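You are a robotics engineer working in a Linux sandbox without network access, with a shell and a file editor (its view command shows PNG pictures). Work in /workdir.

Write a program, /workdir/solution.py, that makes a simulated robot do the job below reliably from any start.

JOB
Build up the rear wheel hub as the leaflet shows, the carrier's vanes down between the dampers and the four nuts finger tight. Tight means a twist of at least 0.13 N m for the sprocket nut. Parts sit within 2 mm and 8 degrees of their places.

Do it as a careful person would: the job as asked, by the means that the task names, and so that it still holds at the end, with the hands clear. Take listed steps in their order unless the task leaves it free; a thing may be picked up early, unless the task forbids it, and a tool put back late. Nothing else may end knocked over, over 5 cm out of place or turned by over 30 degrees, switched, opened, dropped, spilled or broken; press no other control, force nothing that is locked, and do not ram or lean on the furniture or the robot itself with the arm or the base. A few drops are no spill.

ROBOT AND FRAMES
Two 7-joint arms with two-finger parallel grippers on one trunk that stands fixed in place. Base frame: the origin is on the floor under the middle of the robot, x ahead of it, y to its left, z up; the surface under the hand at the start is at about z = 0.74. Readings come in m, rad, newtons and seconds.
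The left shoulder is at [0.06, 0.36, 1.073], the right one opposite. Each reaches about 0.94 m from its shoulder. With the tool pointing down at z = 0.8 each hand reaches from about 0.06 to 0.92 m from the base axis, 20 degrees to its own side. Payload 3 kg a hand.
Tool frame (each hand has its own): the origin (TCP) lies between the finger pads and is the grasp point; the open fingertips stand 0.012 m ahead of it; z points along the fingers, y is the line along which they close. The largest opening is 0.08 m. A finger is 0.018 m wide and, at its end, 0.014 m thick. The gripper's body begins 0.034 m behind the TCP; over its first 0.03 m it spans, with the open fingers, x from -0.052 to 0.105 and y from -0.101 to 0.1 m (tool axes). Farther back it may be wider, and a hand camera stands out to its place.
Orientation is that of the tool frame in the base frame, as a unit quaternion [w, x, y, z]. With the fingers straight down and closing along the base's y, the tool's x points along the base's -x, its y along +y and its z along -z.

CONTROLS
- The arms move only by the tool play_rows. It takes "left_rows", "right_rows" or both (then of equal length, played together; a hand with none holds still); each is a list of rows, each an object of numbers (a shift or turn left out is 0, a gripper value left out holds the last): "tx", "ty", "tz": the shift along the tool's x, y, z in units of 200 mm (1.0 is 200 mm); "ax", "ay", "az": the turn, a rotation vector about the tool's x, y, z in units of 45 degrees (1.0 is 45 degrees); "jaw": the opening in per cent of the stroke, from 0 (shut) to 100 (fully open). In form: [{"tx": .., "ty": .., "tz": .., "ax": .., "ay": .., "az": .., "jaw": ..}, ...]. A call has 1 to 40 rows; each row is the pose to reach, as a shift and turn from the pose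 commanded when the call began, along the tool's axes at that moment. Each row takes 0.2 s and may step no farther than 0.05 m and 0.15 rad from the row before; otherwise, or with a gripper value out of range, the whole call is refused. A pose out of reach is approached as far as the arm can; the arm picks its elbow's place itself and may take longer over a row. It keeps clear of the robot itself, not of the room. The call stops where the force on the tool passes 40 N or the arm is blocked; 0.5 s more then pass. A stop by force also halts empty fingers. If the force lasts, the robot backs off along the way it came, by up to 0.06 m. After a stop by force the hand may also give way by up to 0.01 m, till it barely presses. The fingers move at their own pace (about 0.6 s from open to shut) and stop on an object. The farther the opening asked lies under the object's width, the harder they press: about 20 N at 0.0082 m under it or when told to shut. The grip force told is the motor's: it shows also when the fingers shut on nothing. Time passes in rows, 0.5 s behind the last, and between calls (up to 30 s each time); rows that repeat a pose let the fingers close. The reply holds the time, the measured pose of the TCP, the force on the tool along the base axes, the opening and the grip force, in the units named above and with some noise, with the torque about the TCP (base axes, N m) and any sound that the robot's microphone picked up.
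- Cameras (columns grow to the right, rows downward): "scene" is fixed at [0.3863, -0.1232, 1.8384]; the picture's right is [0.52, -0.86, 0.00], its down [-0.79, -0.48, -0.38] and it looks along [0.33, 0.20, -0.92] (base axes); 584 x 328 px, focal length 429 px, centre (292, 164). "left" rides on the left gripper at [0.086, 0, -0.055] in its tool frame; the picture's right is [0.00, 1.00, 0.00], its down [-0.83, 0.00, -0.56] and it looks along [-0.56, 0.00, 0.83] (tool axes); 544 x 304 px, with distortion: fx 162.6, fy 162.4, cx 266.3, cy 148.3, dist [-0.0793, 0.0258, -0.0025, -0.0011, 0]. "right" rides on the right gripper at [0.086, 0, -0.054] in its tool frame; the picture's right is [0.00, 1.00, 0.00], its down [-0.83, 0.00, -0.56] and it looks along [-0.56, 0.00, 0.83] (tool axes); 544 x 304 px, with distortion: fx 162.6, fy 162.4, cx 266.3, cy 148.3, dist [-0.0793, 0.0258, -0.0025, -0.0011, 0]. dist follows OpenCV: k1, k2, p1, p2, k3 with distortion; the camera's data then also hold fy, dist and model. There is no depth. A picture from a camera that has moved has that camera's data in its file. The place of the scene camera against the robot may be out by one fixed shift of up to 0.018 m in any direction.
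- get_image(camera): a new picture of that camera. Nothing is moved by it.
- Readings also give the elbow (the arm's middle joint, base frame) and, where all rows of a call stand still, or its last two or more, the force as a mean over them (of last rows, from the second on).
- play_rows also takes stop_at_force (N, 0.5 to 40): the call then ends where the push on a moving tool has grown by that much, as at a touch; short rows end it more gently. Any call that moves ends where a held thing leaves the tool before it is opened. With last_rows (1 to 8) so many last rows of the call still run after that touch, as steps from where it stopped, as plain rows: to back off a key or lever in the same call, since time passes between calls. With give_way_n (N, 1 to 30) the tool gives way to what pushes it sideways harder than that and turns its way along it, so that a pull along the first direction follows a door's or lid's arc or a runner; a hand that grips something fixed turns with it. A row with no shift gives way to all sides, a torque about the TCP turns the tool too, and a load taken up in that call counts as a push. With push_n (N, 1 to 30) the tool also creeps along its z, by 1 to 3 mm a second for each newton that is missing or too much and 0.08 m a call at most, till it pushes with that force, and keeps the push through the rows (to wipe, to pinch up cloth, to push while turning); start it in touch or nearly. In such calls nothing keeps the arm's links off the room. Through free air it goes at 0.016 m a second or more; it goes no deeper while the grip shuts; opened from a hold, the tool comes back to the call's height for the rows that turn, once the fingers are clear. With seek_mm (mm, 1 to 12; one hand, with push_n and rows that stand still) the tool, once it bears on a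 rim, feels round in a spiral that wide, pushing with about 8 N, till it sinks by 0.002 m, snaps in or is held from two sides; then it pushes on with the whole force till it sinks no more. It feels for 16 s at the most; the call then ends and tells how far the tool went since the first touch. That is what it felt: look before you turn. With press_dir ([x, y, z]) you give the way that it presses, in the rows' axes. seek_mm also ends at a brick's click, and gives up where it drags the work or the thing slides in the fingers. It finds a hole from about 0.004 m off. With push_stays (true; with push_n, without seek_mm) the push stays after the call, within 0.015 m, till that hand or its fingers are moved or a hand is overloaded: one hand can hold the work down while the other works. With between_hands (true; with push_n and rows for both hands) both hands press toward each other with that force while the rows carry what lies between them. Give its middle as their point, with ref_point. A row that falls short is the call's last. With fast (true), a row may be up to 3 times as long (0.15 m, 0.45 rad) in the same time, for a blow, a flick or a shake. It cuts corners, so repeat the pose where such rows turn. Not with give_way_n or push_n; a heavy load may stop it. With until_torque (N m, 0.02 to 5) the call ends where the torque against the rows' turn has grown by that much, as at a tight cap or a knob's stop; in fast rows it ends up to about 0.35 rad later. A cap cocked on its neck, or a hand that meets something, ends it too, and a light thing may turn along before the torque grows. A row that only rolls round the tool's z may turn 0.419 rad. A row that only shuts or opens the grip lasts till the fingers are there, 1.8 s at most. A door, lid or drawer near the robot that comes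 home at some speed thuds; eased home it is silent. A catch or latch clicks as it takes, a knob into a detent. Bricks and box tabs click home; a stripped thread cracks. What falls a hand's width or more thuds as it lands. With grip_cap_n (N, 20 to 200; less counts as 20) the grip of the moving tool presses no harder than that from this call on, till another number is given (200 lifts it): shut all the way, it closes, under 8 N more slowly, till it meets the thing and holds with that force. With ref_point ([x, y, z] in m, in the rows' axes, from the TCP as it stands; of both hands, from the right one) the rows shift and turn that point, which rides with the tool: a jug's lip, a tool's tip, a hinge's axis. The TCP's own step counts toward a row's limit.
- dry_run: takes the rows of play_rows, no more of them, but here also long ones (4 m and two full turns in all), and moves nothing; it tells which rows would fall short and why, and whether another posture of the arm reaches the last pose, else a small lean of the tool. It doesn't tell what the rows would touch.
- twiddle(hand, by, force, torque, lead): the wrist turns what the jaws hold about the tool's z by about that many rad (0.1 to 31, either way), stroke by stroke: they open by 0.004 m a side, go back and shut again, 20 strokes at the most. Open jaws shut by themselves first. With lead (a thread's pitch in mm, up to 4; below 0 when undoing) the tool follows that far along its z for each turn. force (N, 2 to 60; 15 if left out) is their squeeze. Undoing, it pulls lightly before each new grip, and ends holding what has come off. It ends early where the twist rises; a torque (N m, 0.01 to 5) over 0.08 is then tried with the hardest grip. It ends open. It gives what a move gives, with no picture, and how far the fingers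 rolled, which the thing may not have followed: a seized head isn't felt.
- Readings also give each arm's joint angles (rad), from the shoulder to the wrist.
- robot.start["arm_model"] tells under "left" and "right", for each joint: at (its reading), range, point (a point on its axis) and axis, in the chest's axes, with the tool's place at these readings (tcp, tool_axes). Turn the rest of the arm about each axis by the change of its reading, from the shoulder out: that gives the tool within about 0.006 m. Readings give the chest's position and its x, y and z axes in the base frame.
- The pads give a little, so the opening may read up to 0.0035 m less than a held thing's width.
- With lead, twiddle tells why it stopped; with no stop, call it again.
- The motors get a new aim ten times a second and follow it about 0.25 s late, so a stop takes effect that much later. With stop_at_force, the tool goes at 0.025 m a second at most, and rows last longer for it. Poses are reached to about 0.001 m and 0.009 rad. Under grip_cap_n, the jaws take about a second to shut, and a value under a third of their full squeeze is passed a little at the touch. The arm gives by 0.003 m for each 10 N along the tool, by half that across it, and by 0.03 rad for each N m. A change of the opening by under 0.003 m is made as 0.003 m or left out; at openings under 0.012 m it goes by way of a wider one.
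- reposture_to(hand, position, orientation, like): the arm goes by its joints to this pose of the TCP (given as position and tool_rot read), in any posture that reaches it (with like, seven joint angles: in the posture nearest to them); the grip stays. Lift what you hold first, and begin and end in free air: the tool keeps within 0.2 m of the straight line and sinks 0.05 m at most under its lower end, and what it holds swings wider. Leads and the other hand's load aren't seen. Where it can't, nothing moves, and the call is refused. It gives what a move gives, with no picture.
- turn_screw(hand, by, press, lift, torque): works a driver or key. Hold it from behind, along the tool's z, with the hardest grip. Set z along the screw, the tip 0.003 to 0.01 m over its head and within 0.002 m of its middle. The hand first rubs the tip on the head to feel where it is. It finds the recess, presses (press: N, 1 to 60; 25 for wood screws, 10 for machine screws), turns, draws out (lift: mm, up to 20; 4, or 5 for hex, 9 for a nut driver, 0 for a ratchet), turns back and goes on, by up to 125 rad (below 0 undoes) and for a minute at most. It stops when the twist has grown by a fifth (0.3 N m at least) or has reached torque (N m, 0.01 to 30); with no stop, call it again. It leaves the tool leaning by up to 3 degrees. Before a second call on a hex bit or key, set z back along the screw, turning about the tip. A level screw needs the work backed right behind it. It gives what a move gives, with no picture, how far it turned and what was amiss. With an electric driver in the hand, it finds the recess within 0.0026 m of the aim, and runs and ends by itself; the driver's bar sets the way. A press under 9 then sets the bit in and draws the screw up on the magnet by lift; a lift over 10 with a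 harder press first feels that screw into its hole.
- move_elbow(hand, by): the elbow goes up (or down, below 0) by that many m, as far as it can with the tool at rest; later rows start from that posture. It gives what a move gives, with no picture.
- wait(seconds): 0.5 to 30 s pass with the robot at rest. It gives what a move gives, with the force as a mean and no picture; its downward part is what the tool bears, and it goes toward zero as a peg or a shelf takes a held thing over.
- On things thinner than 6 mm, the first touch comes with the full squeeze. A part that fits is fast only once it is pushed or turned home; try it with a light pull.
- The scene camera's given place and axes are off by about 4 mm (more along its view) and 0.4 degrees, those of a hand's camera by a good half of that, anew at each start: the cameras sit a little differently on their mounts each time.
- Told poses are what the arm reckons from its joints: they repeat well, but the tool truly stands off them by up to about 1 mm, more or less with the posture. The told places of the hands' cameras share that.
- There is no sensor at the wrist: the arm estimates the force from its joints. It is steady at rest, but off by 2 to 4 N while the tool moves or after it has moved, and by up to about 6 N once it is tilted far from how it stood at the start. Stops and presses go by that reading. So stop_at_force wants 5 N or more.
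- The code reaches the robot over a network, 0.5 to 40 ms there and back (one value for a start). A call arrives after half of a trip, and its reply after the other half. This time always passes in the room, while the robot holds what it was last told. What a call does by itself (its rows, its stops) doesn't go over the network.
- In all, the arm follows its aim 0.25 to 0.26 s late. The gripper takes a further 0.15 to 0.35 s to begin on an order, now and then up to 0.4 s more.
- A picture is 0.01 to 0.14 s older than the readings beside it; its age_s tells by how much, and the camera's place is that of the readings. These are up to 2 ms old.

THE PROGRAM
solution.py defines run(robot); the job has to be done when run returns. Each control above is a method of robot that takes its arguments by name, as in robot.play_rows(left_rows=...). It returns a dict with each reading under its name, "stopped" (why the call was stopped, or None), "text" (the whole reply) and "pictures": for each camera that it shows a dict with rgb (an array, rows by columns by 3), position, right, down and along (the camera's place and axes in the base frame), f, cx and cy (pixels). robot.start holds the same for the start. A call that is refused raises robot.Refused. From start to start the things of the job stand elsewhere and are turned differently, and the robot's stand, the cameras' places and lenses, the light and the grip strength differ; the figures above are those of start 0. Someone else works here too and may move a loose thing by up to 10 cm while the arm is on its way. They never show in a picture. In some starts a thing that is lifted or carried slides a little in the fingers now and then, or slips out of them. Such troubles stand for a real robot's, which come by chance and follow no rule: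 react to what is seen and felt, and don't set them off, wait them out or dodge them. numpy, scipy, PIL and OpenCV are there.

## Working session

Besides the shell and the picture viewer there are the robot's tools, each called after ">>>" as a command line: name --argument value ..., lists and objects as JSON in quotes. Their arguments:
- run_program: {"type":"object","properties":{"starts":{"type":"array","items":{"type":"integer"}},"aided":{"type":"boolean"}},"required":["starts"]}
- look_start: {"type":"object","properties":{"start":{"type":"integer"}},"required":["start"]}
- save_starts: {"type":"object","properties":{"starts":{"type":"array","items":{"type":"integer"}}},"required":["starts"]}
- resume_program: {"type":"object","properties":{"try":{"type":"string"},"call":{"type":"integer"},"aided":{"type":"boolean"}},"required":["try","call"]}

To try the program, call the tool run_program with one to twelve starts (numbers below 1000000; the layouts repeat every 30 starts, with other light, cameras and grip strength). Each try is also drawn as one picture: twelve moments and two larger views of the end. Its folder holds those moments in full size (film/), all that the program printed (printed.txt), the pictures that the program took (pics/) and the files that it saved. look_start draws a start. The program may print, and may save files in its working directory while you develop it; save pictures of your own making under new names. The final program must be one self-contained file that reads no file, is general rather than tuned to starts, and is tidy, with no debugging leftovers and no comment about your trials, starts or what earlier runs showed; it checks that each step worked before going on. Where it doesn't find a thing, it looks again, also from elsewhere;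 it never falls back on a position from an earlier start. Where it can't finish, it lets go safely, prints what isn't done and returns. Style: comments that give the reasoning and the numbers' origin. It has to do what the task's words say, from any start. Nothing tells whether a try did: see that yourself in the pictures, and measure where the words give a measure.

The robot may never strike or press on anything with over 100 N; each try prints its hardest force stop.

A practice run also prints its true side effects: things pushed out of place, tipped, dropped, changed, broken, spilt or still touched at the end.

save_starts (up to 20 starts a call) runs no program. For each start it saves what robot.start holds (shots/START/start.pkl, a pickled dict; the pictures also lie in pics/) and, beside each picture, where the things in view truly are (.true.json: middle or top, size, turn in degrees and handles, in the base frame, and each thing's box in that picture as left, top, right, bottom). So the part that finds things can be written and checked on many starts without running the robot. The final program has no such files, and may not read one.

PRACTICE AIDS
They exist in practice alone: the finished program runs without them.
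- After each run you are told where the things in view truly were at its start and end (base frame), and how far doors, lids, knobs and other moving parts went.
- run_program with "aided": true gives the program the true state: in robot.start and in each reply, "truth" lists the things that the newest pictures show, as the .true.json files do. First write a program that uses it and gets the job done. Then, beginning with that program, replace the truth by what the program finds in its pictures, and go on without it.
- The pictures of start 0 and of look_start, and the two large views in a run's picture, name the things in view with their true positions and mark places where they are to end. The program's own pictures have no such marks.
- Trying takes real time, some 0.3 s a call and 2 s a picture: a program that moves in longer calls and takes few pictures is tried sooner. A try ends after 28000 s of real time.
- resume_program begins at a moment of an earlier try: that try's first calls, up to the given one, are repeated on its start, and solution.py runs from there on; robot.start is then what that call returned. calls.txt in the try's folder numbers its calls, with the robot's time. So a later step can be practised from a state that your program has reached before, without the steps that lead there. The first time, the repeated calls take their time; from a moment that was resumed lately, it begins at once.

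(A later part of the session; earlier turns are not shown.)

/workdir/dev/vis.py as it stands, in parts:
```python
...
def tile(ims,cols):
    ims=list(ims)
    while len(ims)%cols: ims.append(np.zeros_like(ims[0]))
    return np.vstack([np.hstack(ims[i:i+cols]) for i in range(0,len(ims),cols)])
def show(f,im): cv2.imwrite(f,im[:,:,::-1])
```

View /workdir/tmp/a.png

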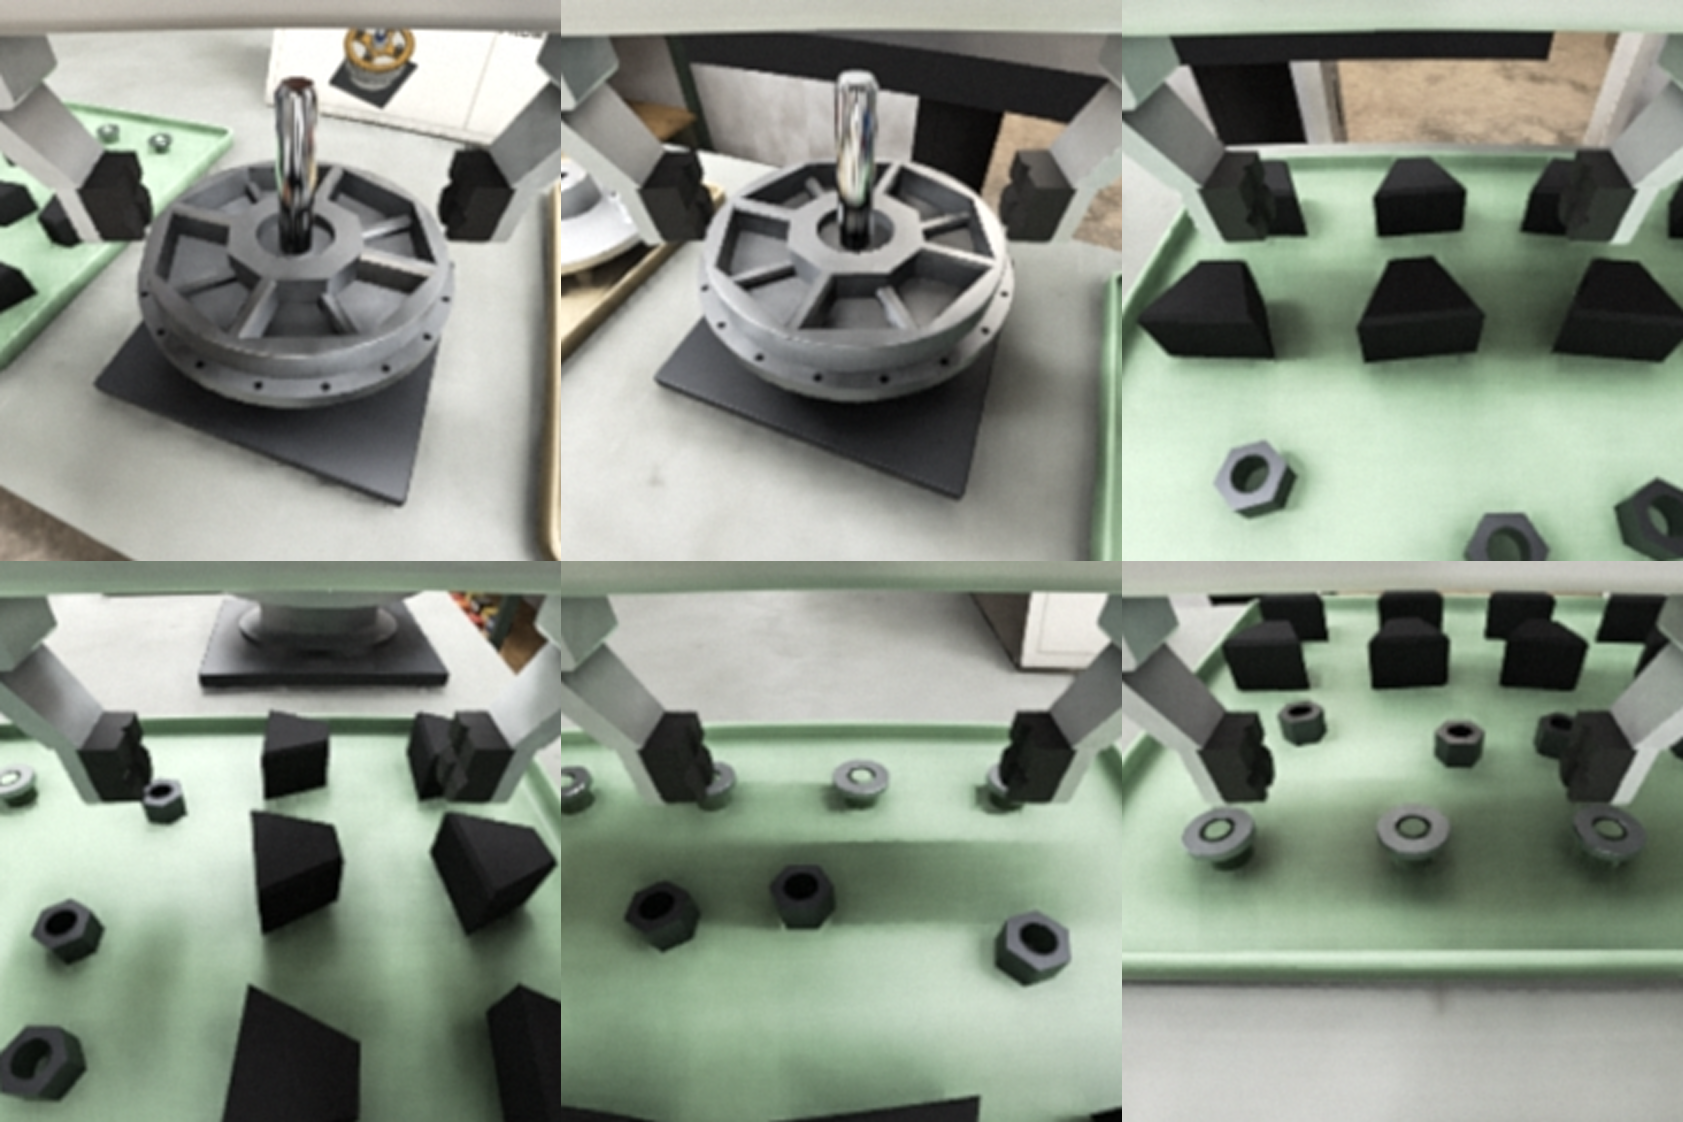

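View /workdir/tmp/b.png

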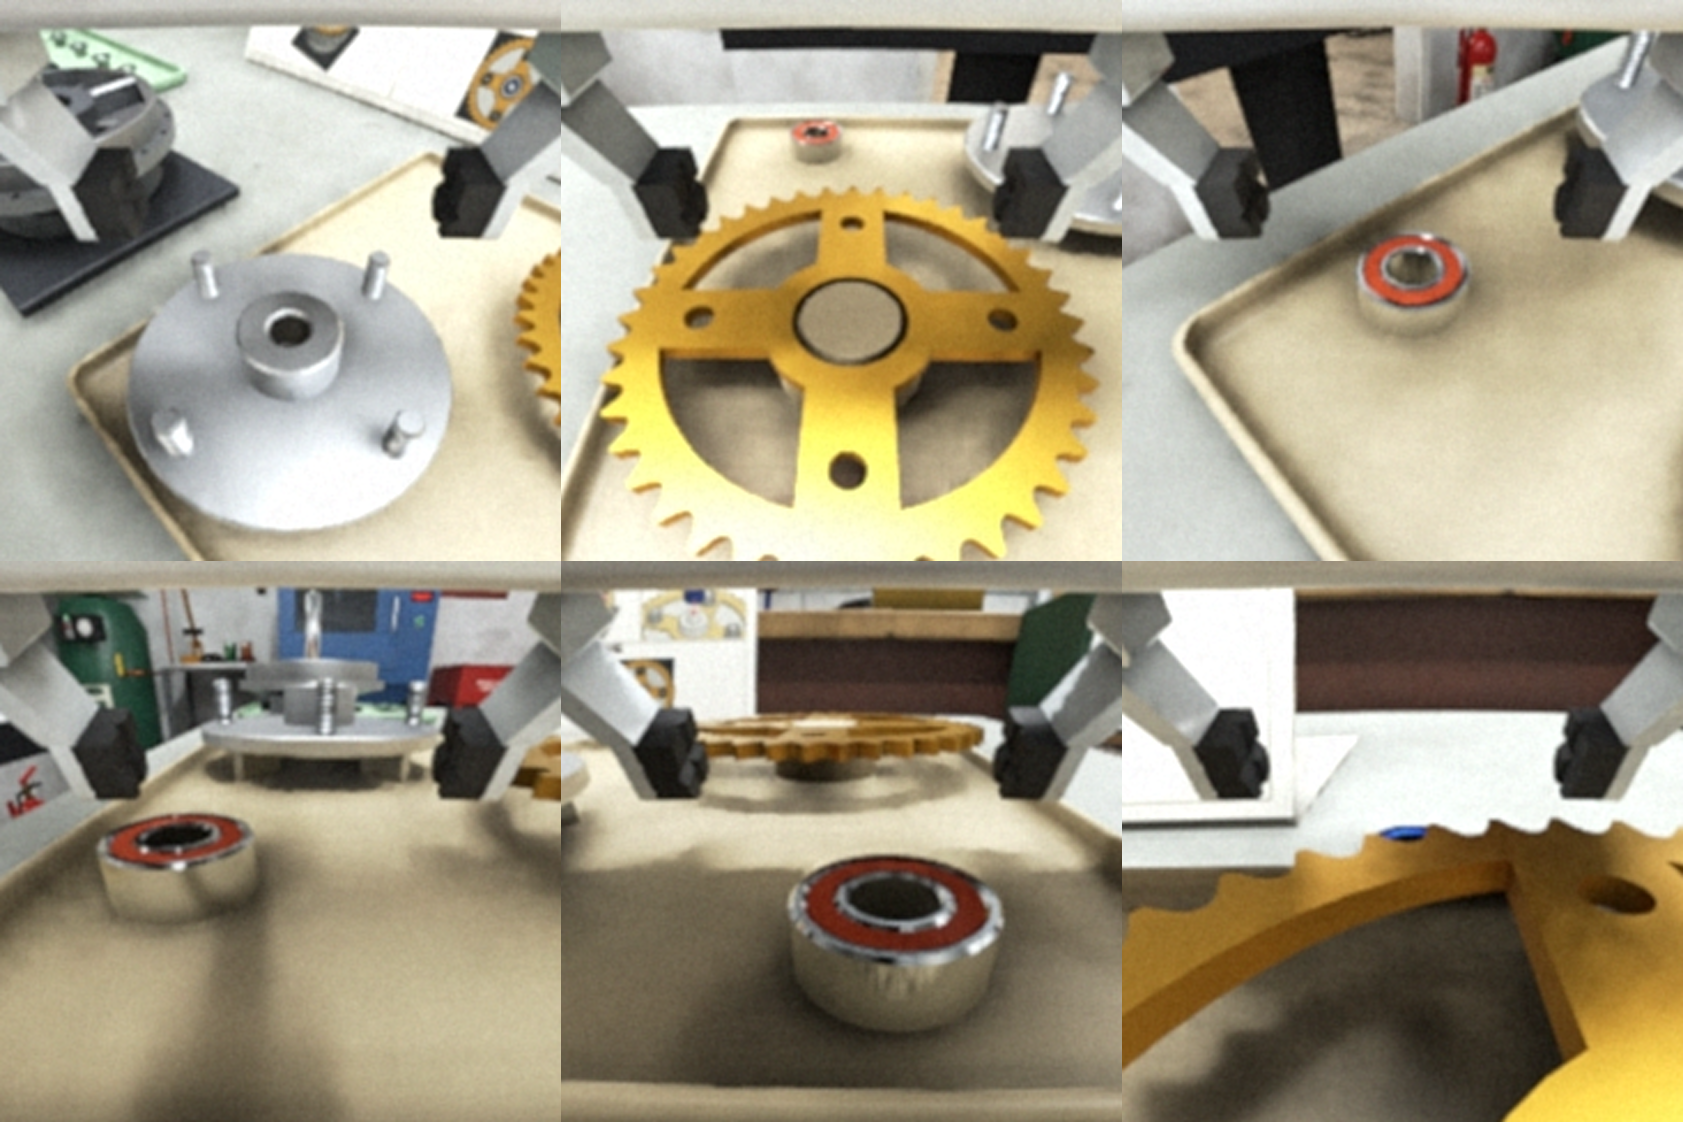

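```bash
cd /workdir; cat > dev/t1.py <<'EOF'
import pickle, numpy as np
from scipy.spatial.transform import Rotation as Rot
def qR(q): return Rot.from_quat([q[1], q[2], q[3], q[0]]).as_matrix()
log=pickle.load(open('runs/008_start0/log.pkl','rb'))
for e in log:
    h=e['cam']
    d=e['last'];c=e['pic']
    p=np.array(d[h+'_position']);R=qR(d[h+'_tool_rot'])
    C=np.stack([c['right'],c['down'],c['along']],1)
    N=np.array([[0,-0.8274,-0.5616],[1,0,0],[0,-0.5616,0.8274]])
    print(h[0],p,'yaw %4.0f'%np.degrees(np.arctan2(-R[0,1],R[1,1])),np.round(R.T@(c["position"]-p)*1000,1),np.round(Rot.from_matrix(R.T@C@N.T).as_rotvec()*1000,1),c['age_s'])
EOF
python3 dev/t1.py
```

```text
l [0.6584 0.0117 0.8593] yaw   68 [ 85.7   0.  -53.8] [-0.6 -2.1  0.7] 0.086
l [0.6296 0.0421 0.8602] yaw   22 [ 85.7   0.4 -53.7] [-1.3 -1.1  0.5] 0.09
l [0.6288 0.0838 0.8598] yaw  -23 [ 85.9  -0.1 -53.4] [-3.2  0.1 -1.1] 0.094
l [0.6587 0.1134 0.8604] yaw  -68 [ 85.7  -0.4 -53.3] [-0.7 -0.4 -2. ] 0.102
l [0.701  0.1144 0.8599] yaw -112 [ 85.4  -0.1 -53.8] [1.9 0.4 0.2] 0.113
l [0.7315 0.0837 0.8597] yaw -157 [ 85.1  -0.1 -53.5] [ 2.6 -0.7 -0.6] 0.101
l [0.7303 0.0419 0.8597] yaw  157 [ 85.5   0.1 -53.7] [ 2.6 -2.4 -0.3] 0.11
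l [0.7008 0.0121 0.8599] yaw  113 [ 85.4   0.2 -53.5] [-0.4 -2.4 -0.4] 0.098
l [0.6956 0.3106 0.8012] yaw  180 [ 85.3  -0.4 -53.4] [ 1.9 -2.5 -0.3] 0.108
l [0.6951 0.3117 0.8003] yaw -135 [ 85.3  -0.3 -53.5] [ 1.3  1.2 -1.2] 0.106
l [0.6951 0.3106 0.7998] yaw  -90 [ 85.6  -0.2 -53.6] [ 1.1 -0.7 -0.4] 0.094
l [0.6947 0.3114 0.8001] yaw  -45 [ 85.6  -0.4 -53.4] [-1.9  0.4 -0.3] 0.083
l [0.6949 0.3104 0.7999] yaw   -0 [ 85.9  -0.2 -53.6] [-1.6  1.4 -1.3] 0.081
l [0.7847 0.3157 0.7895] yaw    0 [ 85.6   0.1 -53.6] [-1.8 -0.  -0.5] 0.094
l [0.7855 0.3144 0.7901] yaw  -90 [ 85.6  -0.5 -53.7] [-0.3  1.4 -0.8] 0.113
l [0.7849 0.3156 0.79  ] yaw  180 [ 85.2   0.1 -53.6] [ 1.4 -1.7 -1.4] 0.109
l [0.8247 0.3151 0.7802] yaw  180 [ 85.4  -0.3 -53.5] [ 2.8 -2.8  0.3] 0.099
l [0.8253 0.3149 0.78  ] yaw  -90 [ 85.9  -0.  -53.7] [ 0.4 -0.7  0.9] 0.105
l [0.8003 0.5599 0.7998] yaw   -0 [ 85.8  -0.2 -53.6] [-3.1  1.1 -0.4] 0.09
l [0.8003 0.5599 0.7998] yaw   -0 [ 85.8  -0.2 -53.6] [-3.1  1.1 -0.3] 0.114
l [0.8002 0.5599 0.7998] yaw   -0 [ 85.8  -0.2 -53.6] [-3.1  1.2 -0.4] 0.105
l [0.8003 0.5599 0.7998] yaw   -0 [ 85.9  -0.2 -53.6] [-3.1  1.1 -0.4] 0.096
l [0.8003 0.5599 0.7998] yaw   -0 [ 85.8  -0.2 -53.6] [-3.1  1.1 -0.4] 0.087
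r [ 0.6763 -0.152   0.8451] yaw   -0 [ 85.3   0.6 -55.5] [-1.8  0.1  0.6] 0.098
r [ 0.6761 -0.1525  0.8457] yaw   45 [ 84.5   0.3 -55.5] [-1.4 -0.6  0.1] 0.086
r [ 0.6758 -0.1522  0.8444] yaw   90 [ 84.7  -0.4 -55.5] [-1.2 -1.9  0.2] 0.085
r [ 0.6762 -0.152   0.8448] yaw  180 [ 86.   -0.9 -55.7] [ 2.4 -0.5 -0.5] 0.114
r [ 0.8041 -0.2841  0.8199] yaw  180 [ 86.   -0.8 -55.5] [ 2.3 -0.8 -0.1] 0.113
r [ 0.8052 -0.2833  0.8206] yaw  135 [ 85.5  -0.4 -55.2] [ 0.3 -3.7 -0.4] 0.101
r [ 0.8056 -0.2843  0.8199] yaw   90 [ 85.   -0.3 -55.6] [-1.1 -3.4  0.2] 0.112
r [ 0.805  -0.2839  0.82  ] yaw   45 [ 84.7   0.4 -55.6] [-1.5 -1.8  0.8] 0.111
r [ 0.6346 -0.3081  0.7844] yaw    0 [ 85.3   0.7 -55.6] [-1.7 -0.2  0.7] 0.109
r [ 0.6356 -0.3083  0.7853] yaw   90 [ 85.2  -0.4 -55.4] [ 1.  -3.4  0.2] 0.104
r [ 0.6345 -0.3081  0.785 ] yaw  135 [ 85.2  -0.7 -55.7] [-0.4 -2.7 -0.1] 0.092
r [ 0.6603 -0.29    0.7746] yaw   90 [ 84.7  -0.1 -55.1] [-0.9 -3.5  0.3] 0.104
r [ 0.6801 -0.2996  0.7754] yaw    0 [ 85.4   0.4 -55.3] [-1.9  0.3  0.3] 0.1
r [ 0.8996 -0.2549  0.829 ] yaw   -0 [ 85.1   0.5 -55.7] [-3.1  1.   0.1] 0.106
r [ 0.9123 -0.254   0.7802] yaw    0 [ 85.1   0.7 -55.3] [-2.4  0.4  0.5] 0.113
```

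```bash
cd /workdir; cat > dev/fit.py <<'EOF'
import math, numpy as np, cv2
from scipy.spatial.transform import Rotation as Rot
def Rz(a): return Rot.from_rotvec([0, 0, a]).as_matrix()
class View:
    def __init__(s, pic, dp=(0,0,0), dr=(0,0,0)):
        C = np.stack([pic['right'], pic['down'], pic['along']], 1)
        u, _, vt = np.linalg.svd(C); C = u @ vt
        s.pos = np.array(pic['position']) + C @ np.array(dp)
        s.C = C @ Rot.from_rotvec(dr).as_matrix()
        s.K = np.array([[pic['f'], 0, pic['cx']], [0, pic.get('fy', pic['f']), pic['cy']], [0, 0, 1]])
        s.dist = np.array(pic.get('dist', [0] * 5), float)
        s.rgb = pic['rgb']; s.img = cv2.GaussianBlur(pic['rgb'].astype(np.float32), (0, 0), 0.5)
    def proj(s, P):
        q = (P - s.pos) @ s.C
        z = np.maximum(q[..., 2], 1e-4); x = q[..., 0] / z; y = q[..., 1] / z
        k1, k2, p1, p2, k3 = s.dist; r2 = np.minimum(x * x + y * y, 6); g = 1 + r2 * (k1 + r2 * (k2 + r2 * k3))
        x, y = x * g + 2 * p1 * x * y + p2 * (r2 + 2 * x * x), y * g + p1 * (r2 + 2 * y * y) + 2 * p2 * x * y
        return np.stack([s.K[0, 2] + s.K[0, 0] * x, s.K[1, 2] + s.K[1, 1] * y], -1)
def seg(a, b, step=0.002, trim=0.001):
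    a, b = np.array(a, float), np.array(b, float); L = np.linalg.norm(b - a); d = (b - a) / L
    n = max(2, int(round(L / step))) if not isinstance(step, int) else step
    t = np.linspace(trim, L - trim, n)
    return np.hstack([a + t[:, None] * d, np.tile(d, (n, 1))])
def ring(r, z, c=(0, 0), n=None, a0=0, a1=2 * math.pi):
    n = n or max(16, int(r * (a1 - a0) / 0.002))
    a = a0 + (np.arange(n) + 0.5) / n * (a1 - a0)
    return np.stack([c[0] + r * np.cos(a), c[1] + r * np.sin(a), z + 0 * a, -np.sin(a), np.cos(a), 0 * a], 1)
def turned(E, a):
    R = Rz(a); return np.hstack([E[:, :3] @ R.T, E[:, 3:] @ R.T])
def prism(poly, z0, z1):
    p = np.array(poly, float); e = np.roll(p, -1, 0) - p
    n = np.stack([e[:, 1], -e[:, 0]], 1); n /= np.linalg.norm(n, axis=1)[:, None]
    if ((p - p.mean(0)) * n).sum() < 0: n = -n
    return np.vstack([np.hstack([n, np.zeros((len(p), 1)), (n * p).sum(1)[:, None]]), [0, 0, 1, z1], [0, 0, -1, -z0]])
def gon(r, n=24, c=(0, 0), a0=0):
    a = a0 + np.arange(n) * 2 * math.pi / n
    return np.stack([c[0] + r * np.cos(a), c[1] + r * np.sin(a)], 1)
def rot2(p, a): return np.array(p) @ Rz(a)[:2, :2].T
def moved(S, R, t):
    n = S[:, :3] @ R.T; return np.hstack([n, (S[:, 3] + n @ t)[:, None]])
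def hidden(P, eye, solids, shrink=0.0004):
    out = np.zeros(len(P), bool); D = eye - P
    for S in solids:
        num = S[:, 3] - shrink - P @ S[:, :3].T; den = D @ S[:, :3].T
        den = np.where(abs(den) < 1e-12, 1e-12, den); t = num / den
        out |= np.maximum(np.where(den < 0, t, -1e9).max(1), 0) < np.minimum(np.where(den > 0, t, 1e9).min(1), 1)
    return out
def search(v, P, T, w):
    uv = v.proj(P); t = v.proj(P + 1e-4 * T) - uv; t /= np.linalg.norm(t, axis=1)[:, None] + 1e-12
    n = np.stack([-t[:, 1], t[:, 0]], 1)
    k = int(w / 0.5) + 2; s = np.arange(-k, k + 1) * 0.5
    prof = 0
    for o in (-0.7, 0, 0.7):
        q = (uv[:, None] + s[None, :, None] * n[:, None] + o * t[:, None]).astype(np.float32)
        prof = prof + cv2.remap(v.img, q[..., 0], q[..., 1], cv2.INTER_CUBIC, borderMode=cv2.BORDER_REPLICATE) / 3
    g = np.linalg.norm(prof[:, 2:] - prof[:, :-2], axis=2) / 1.732; s = s[1:-1]
    peak = (g[:, 1:-1] >= g[:, :-2]) & (g[:, 1:-1] > g[:, 2:])
    sc = np.where(peak, np.sqrt(g[:, 1:-1]) * np.exp(-0.5 * (s[1:-1] / (0.8 * w)) ** 2), 0)
    i = sc.argmax(1) + 1; j = np.arange(len(P))
    a, b, c = g[j, i - 1], g[j, i], g[j, i + 1]
    d = s[i] + 0.5 * 0.5 * (a - c) / np.minimum(a - 2 * b + c, -1e-6)
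    ok = (sc.max(1) > 0) & (uv[:, 0] > 3) & (uv[:, 0] < v.img.shape[1] - 4) & (uv[:, 1] > 3) & (uv[:, 1] < v.img.shape[0] - 18)
    d = np.where(ok, d, 0)
    return uv + d[:, None] * n, n, np.where(ok, b, 0)
def draw(v, P, s=4, box=None, meas=None):
    im = cv2.resize(v.rgb, None, fx=s, fy=s, interpolation=cv2.INTER_CUBIC)
    uv = (v.proj(P) + 0.5) * s - 0.5
    for p in uv: cv2.circle(im, (int(p[0] * 16), int(p[1] * 16)), 16, (255, 0, 255), -1, cv2.LINE_AA, 4)
    if box is None:
        c = (uv.min(0) + uv.max(0)) / 2
        box = c
    M = np.float32([[-1, 0, box[0] + 300], [0, -1, box[1] + 300]])
    return cv2.warpAffine(im, M, (600, 600))
EOF
cat > dev/geo_hub.py <<'EOF'
import sys,pickle; sys.path.insert(0,'dev')
from fit import *
from vis import tile, show
from scipy.optimize import least_squares
log=pickle.load(open('runs/008_start0/log.pkl','rb'))
pics=[e['pic'] for e in log if e['tag']=='hub']
G=dict(ain=29.5,aout=58.5,w=6,rb=17.8,rrim=67.5,rf=73,zf=-18,half=80,zp=-56,wl=5,zl=-8,zfl=-14,zb=-8,l0=33,l1=60)
def hub(g,zt=0):
    g={k:v/1000 for k,v in g.items()}; c,s=math.cos(math.pi/8),math.sin(math.pi/8); E=[];S=[]
    def wall(a,t): return (a-t*s)/c
    w=g['w']/2
    Q=[]
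    for sg in (1,-1):
        for z in (0,g['zfl']):
            for a in (g['ain'],g['aout']):
                Q.append(seg([wall(a,w),sg*w,z],[a/c*0.7071,sg*a/c*0.7071,z],10 if a<0.04 else 20,0.002 if z==0 else 0.004))
            Q.append(seg([wall(g['ain'],w),sg*w,z],[wall(g['aout'],w),sg*w,z],14,0.002))
        Q.append(turned(seg([0.036,sg*g['wl']/2,g['zl']],[0.056,sg*g['wl']/2,g['zl']],10),math.pi/4))
        Q.append(turned(seg([0.036,sg*g['wl']/2,g['zfl']],[0.056,sg*g['wl']/2,g['zfl']],10),math.pi/4))
    Q.append(seg([g['half'],-g['half'],g['zp']],[g['half'],g['half'],g['zp']],40,0.004))
    Q=np.vstack(Q)
    E=[turned(Q,k*math.pi/2) for k in range(4)]+[ring(g['rb'],0,n=50),ring(g['rb'],g['zb'],n=50),ring(g['rrim'],0,n=150),ring(g['rf'],g['zf'],n=150)]
    ri,ro=g['ain']/c,g['aout']/c
    for k in range(8):
        a=k*math.pi/4
        S.append(prism(rot2([[ro,0],[g['rrim'],0],[g['rrim']*c,g['rrim']*s],[g['rrim']*.7071,g['rrim']*.7071],[ro*.7071,ro*.7071]],a),g['zf'],0))
        S.append(prism(rot2([[g['rb'],0],[ri,0],[ri*.7071,ri*.7071],[g['rb']*.7071,g['rb']*.7071]],a)*[1,1],g['zf'],0))
        ww,zz=(w,0) if k%2==0 else (g['wl']/2,g['zl'])
        S.append(prism(rot2([[0.03,-ww],[0.064,-ww],[0.064,ww],[0.03,ww]],a),g['zf'],zz))
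    S.append(prism(gon(g['rf']),g['zf']-0.006,g['zf'])); S.append(prism(gon(0.009),-0.02,0.061))
    return np.vstack(E),S
keys=[k for k in G if k not in('l0','l1')]
def unpack(x):
    g=dict(G); g.update(zip(keys,x[:len(keys)])); return g,x[len(keys):].reshape(-1,6)
def world(E,p):
    R=Rot.from_rotvec(p[3:]/100).as_matrix()@Rz(math.radians(1)); t=np.array([0.68,0.063,0.8065])+p[:3]/1000
    return E[:,:3]@R.T+t,E[:,3:]@R.T,R,t
x=np.r_[[G[k] for k in keys],np.zeros(6*len(pics))]
vs=[View(p) for p in pics]
for w in (3,3,2,2,1.5,1.5,1.2,1.2):
    g,ps=unpack(x);E,S=hub(g);obs=[]
    for v,p in zip(vs,ps):
        P,T,R,t=world(E,p); vis=~hidden(P,v.pos,[moved(s,R,t) for s in S])
        m,n,st=search(v,P,T,w); ok=vis&(st>3)
        obs.append((ok,m[ok],n[ok],np.sqrt(np.minimum(st[ok],15)/15)))
    def res(x):
        g,ps=unpack(x);E,S=hub(g);out=[]
        for v,p,(ok,m,n,wt) in zip(vs,ps,obs):
            out.append(((v.proj(world(E[ok],p)[0])-m)*n).sum(1)*wt)
        return np.concatenate(out+[[ (g['half']-80)*3]])
    r=least_squares(res,x,loss='cauchy',f_scale=0.2*w,max_nfev=4,diff_step=None); x=r.x
g,ps=unpack(x)
print({k:round(v,2) for k,v in g.items()}, np.median(abs(r.fun)))
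for v,p in zip(vs,ps):
    a=math.atan2(-v.C[0,0],v.C[1,0]); 
    print('yaw %4.0f'%math.degrees(a),'pos',np.round(p[:3],2),'rot mrad',np.round(p[3:]*10,1),'in tool',np.round(Rz(-a)@p[:3],2),np.round(Rz(-a)@p[3:]*10,1))
E,S=hub(g);ims=[]
for v,p in list(zip(vs,ps))[1:5:3]:
    P,T,R,t=world(E,p); vis=~hidden(P,v.pos,[moved(s,R,t) for s in S]); ims.append(cv2.resize(draw(v,P[vis],4),None,fx=1.4,fy=1.4))
show('tmp/a.png',tile(ims,2))
EOF
time python3 dev/geo_hub.py
```

```text
Traceback (most recent call last):
  File "/workdir/dev/geo_hub.py", line 51, in <module>
    r=least_squares(res,x,loss='cauchy',f_scale=0.2*w,max_nfev=4,diff_step=None); x=r.x
  File "/workdir/dev/geo_hub.py", line 49, in res
    out.append(((v.proj(world(E[ok],p)[0])-m)*n).sum(1)*wt)
                              ~^^^^
IndexError: boolean index did not match indexed array along axis 0; size of axis is 1264 but size of corresponding boolean axis is 1424

real	0m9.014s
user	0m9.918s
sys	0m0.300s
```

View /workdir/tmp/a.png

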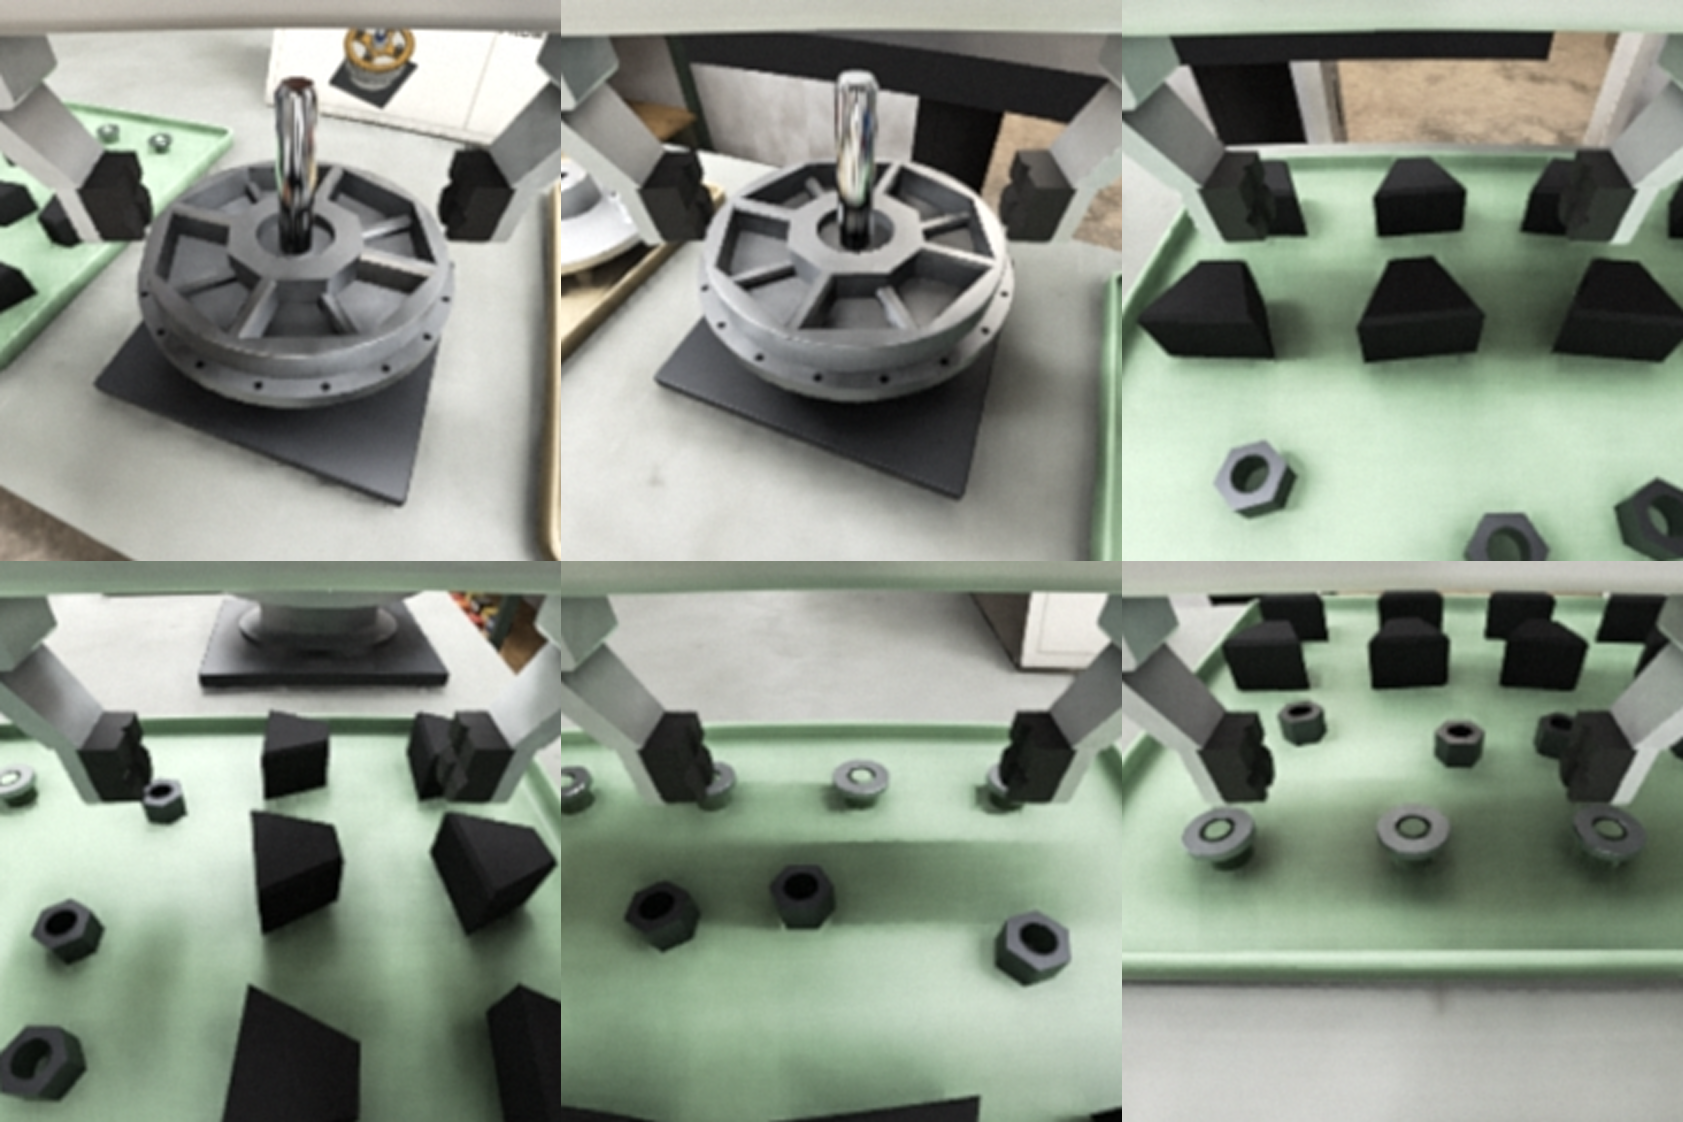

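```bash
cd /workdir; rm tmp/a.png; python3 - <<'EOF'
s=open('dev/geo_hub.py').read()
s=s.replace("for a in (g['ain'],g['aout']):","for a,nn in ((g['ain'],10),(g['aout'],20)):").replace("10 if a<0.04 else 20","nn")
s=s.replace("""            out.append(((v.proj(world(E[ok],p)[0])-m)*n).sum(1)*wt)
        return np.concatenate(out+[[ (g['half']-80)*3]])""","""            out.append(soft(((v.proj(world(E[ok],p)[0])-m)*n).sum(1)*wt,0.2*w))
        dev=ps-ps.mean(0)
        return np.concatenate(out+[[(g['half']-80)*3],(ps[:,:3]*0.3).ravel(),(ps[:,3:]*1).ravel(),[(g[k]-G[k])*0.2 for k in keys]])""")
s=s.replace("loss='cauchy',f_scale=0.2*w,max_nfev=4","max_nfev=5")
s=s.replace("keys=[k","def soft(r,c): return np.sign(r)*c*np.sqrt(np.log1p((r/c)**2))\nkeys=[k")
open('dev/geo_hub.py','w').write(s)
EOF
time python3 dev/geo_hub.py
```

```text
{'ain': np.float64(29.71), 'aout': np.float64(58.25), 'w': np.float64(5.03), 'rb': np.float64(17.43), 'rrim': np.float64(66.67), 'rf': np.float64(74.41), 'zf': np.float64(-15.06), 'half': np.float64(80.34), 'zp': np.float64(-59.57), 'wl': np.float64(4.97), 'zl': np.float64(-8.89), 'zfl': np.float64(-14.67), 'zb': np.float64(-6.78), 'l0': 33, 'l1': 60} 0.16381543948249824
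yaw   67 pos [-0.36 -1.69  2.53] rot mrad [-2.2  2.1  4.2] in tool [-1.7  -0.31  2.53] [1.1 2.8 4.2]
yaw   22 pos [-1.62 -1.8   2.25] rot mrad [-2.1  6.   1.7] in tool [-2.18 -1.04  2.25] [0.4 6.3 1.7]
yaw  -23 pos [-2.29 -1.14  1.97] rot mrad [1.4 7.1 4.6] in tool [-1.67 -1.93  1.97] [-1.4  7.1  4.6]
yaw  -67 pos [-2.38 -0.38  2.01] rot mrad [5.1 7.8 0.2] in tool [-0.56 -2.34  2.01] [-5.2  7.7  0.2]
yaw -112 pos [-1.82  0.4   2.43] rot mrad [6.2 1.5 5.2] in tool [ 0.31 -1.84  2.43] [-3.8  5.2  5.2]
yaw -157 pos [-0.74  0.27  2.62] rot mrad [ 7.3 -1.4  1.7] in tool [ 0.58 -0.54  2.62] [-6.2  4.1  1.7]
yaw  157 pos [-0.05  0.02  2.83] rot mrad [ 1.9 -1.8  4.1] in tool [0.05 0.   2.83] [-2.5  0.9  4.1]
yaw  113 pos [-0.03 -1.06  2.74] rot mrad [-2.8 -1.1  2.7] in tool [-0.97  0.44  2.74] [0.1 3.  2.7]
real	0m20.498s
user	0m24.451s
sys	0m0.276s
```

View /workdir/tmp/a.png

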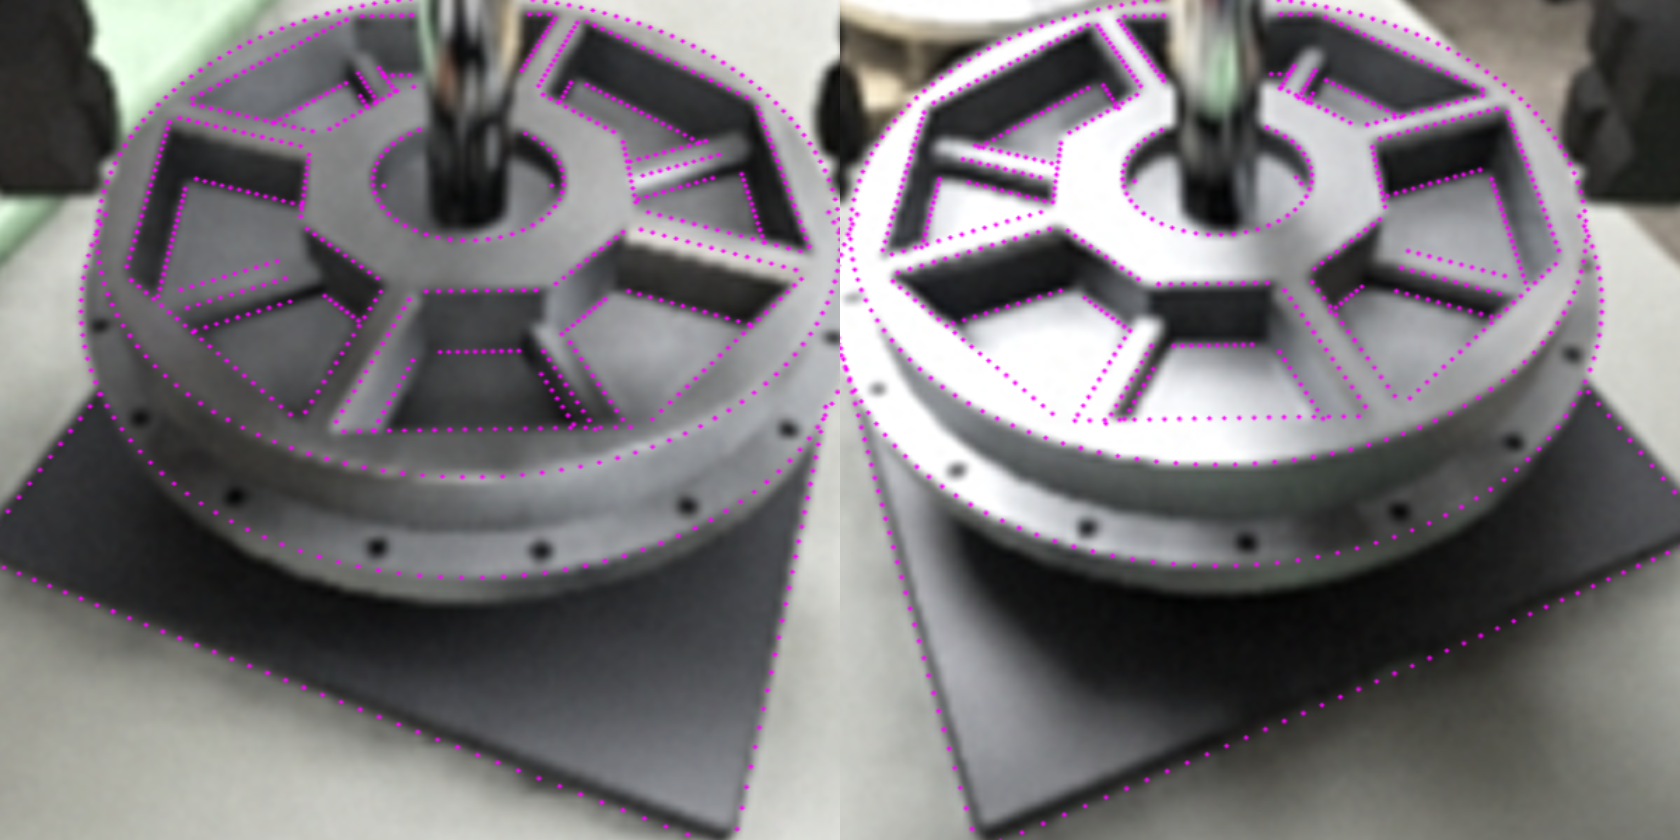

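```bash
cd /workdir; python3 - <<'EOF'
import pickle
log=pickle.load(open('runs/008_start0/log.pkl','rb'))
import sys; sys.path.insert(0,'dev')
from vis import *
def crop(i,x,y,w=70,s=8,gam=0.5):
    im=log[i]['pic']['rgb'][::-1,::-1][y-w//2:y+w//2,x-w//2:x+w//2]
    im=(255*(im/255.)**gam).astype(np.uint8)
    return cv2.resize(im,None,fx=s,fy=s,interpolation=cv2.INTER_CUBIC)
show('tmp/a.png',tile([crop(8,279,134),crop(10,279,134),crop(9,279,134),crop(18,200,85),crop(18,355,85),crop(22,278,85)],3))
EOF
```

```text
(no output)
```

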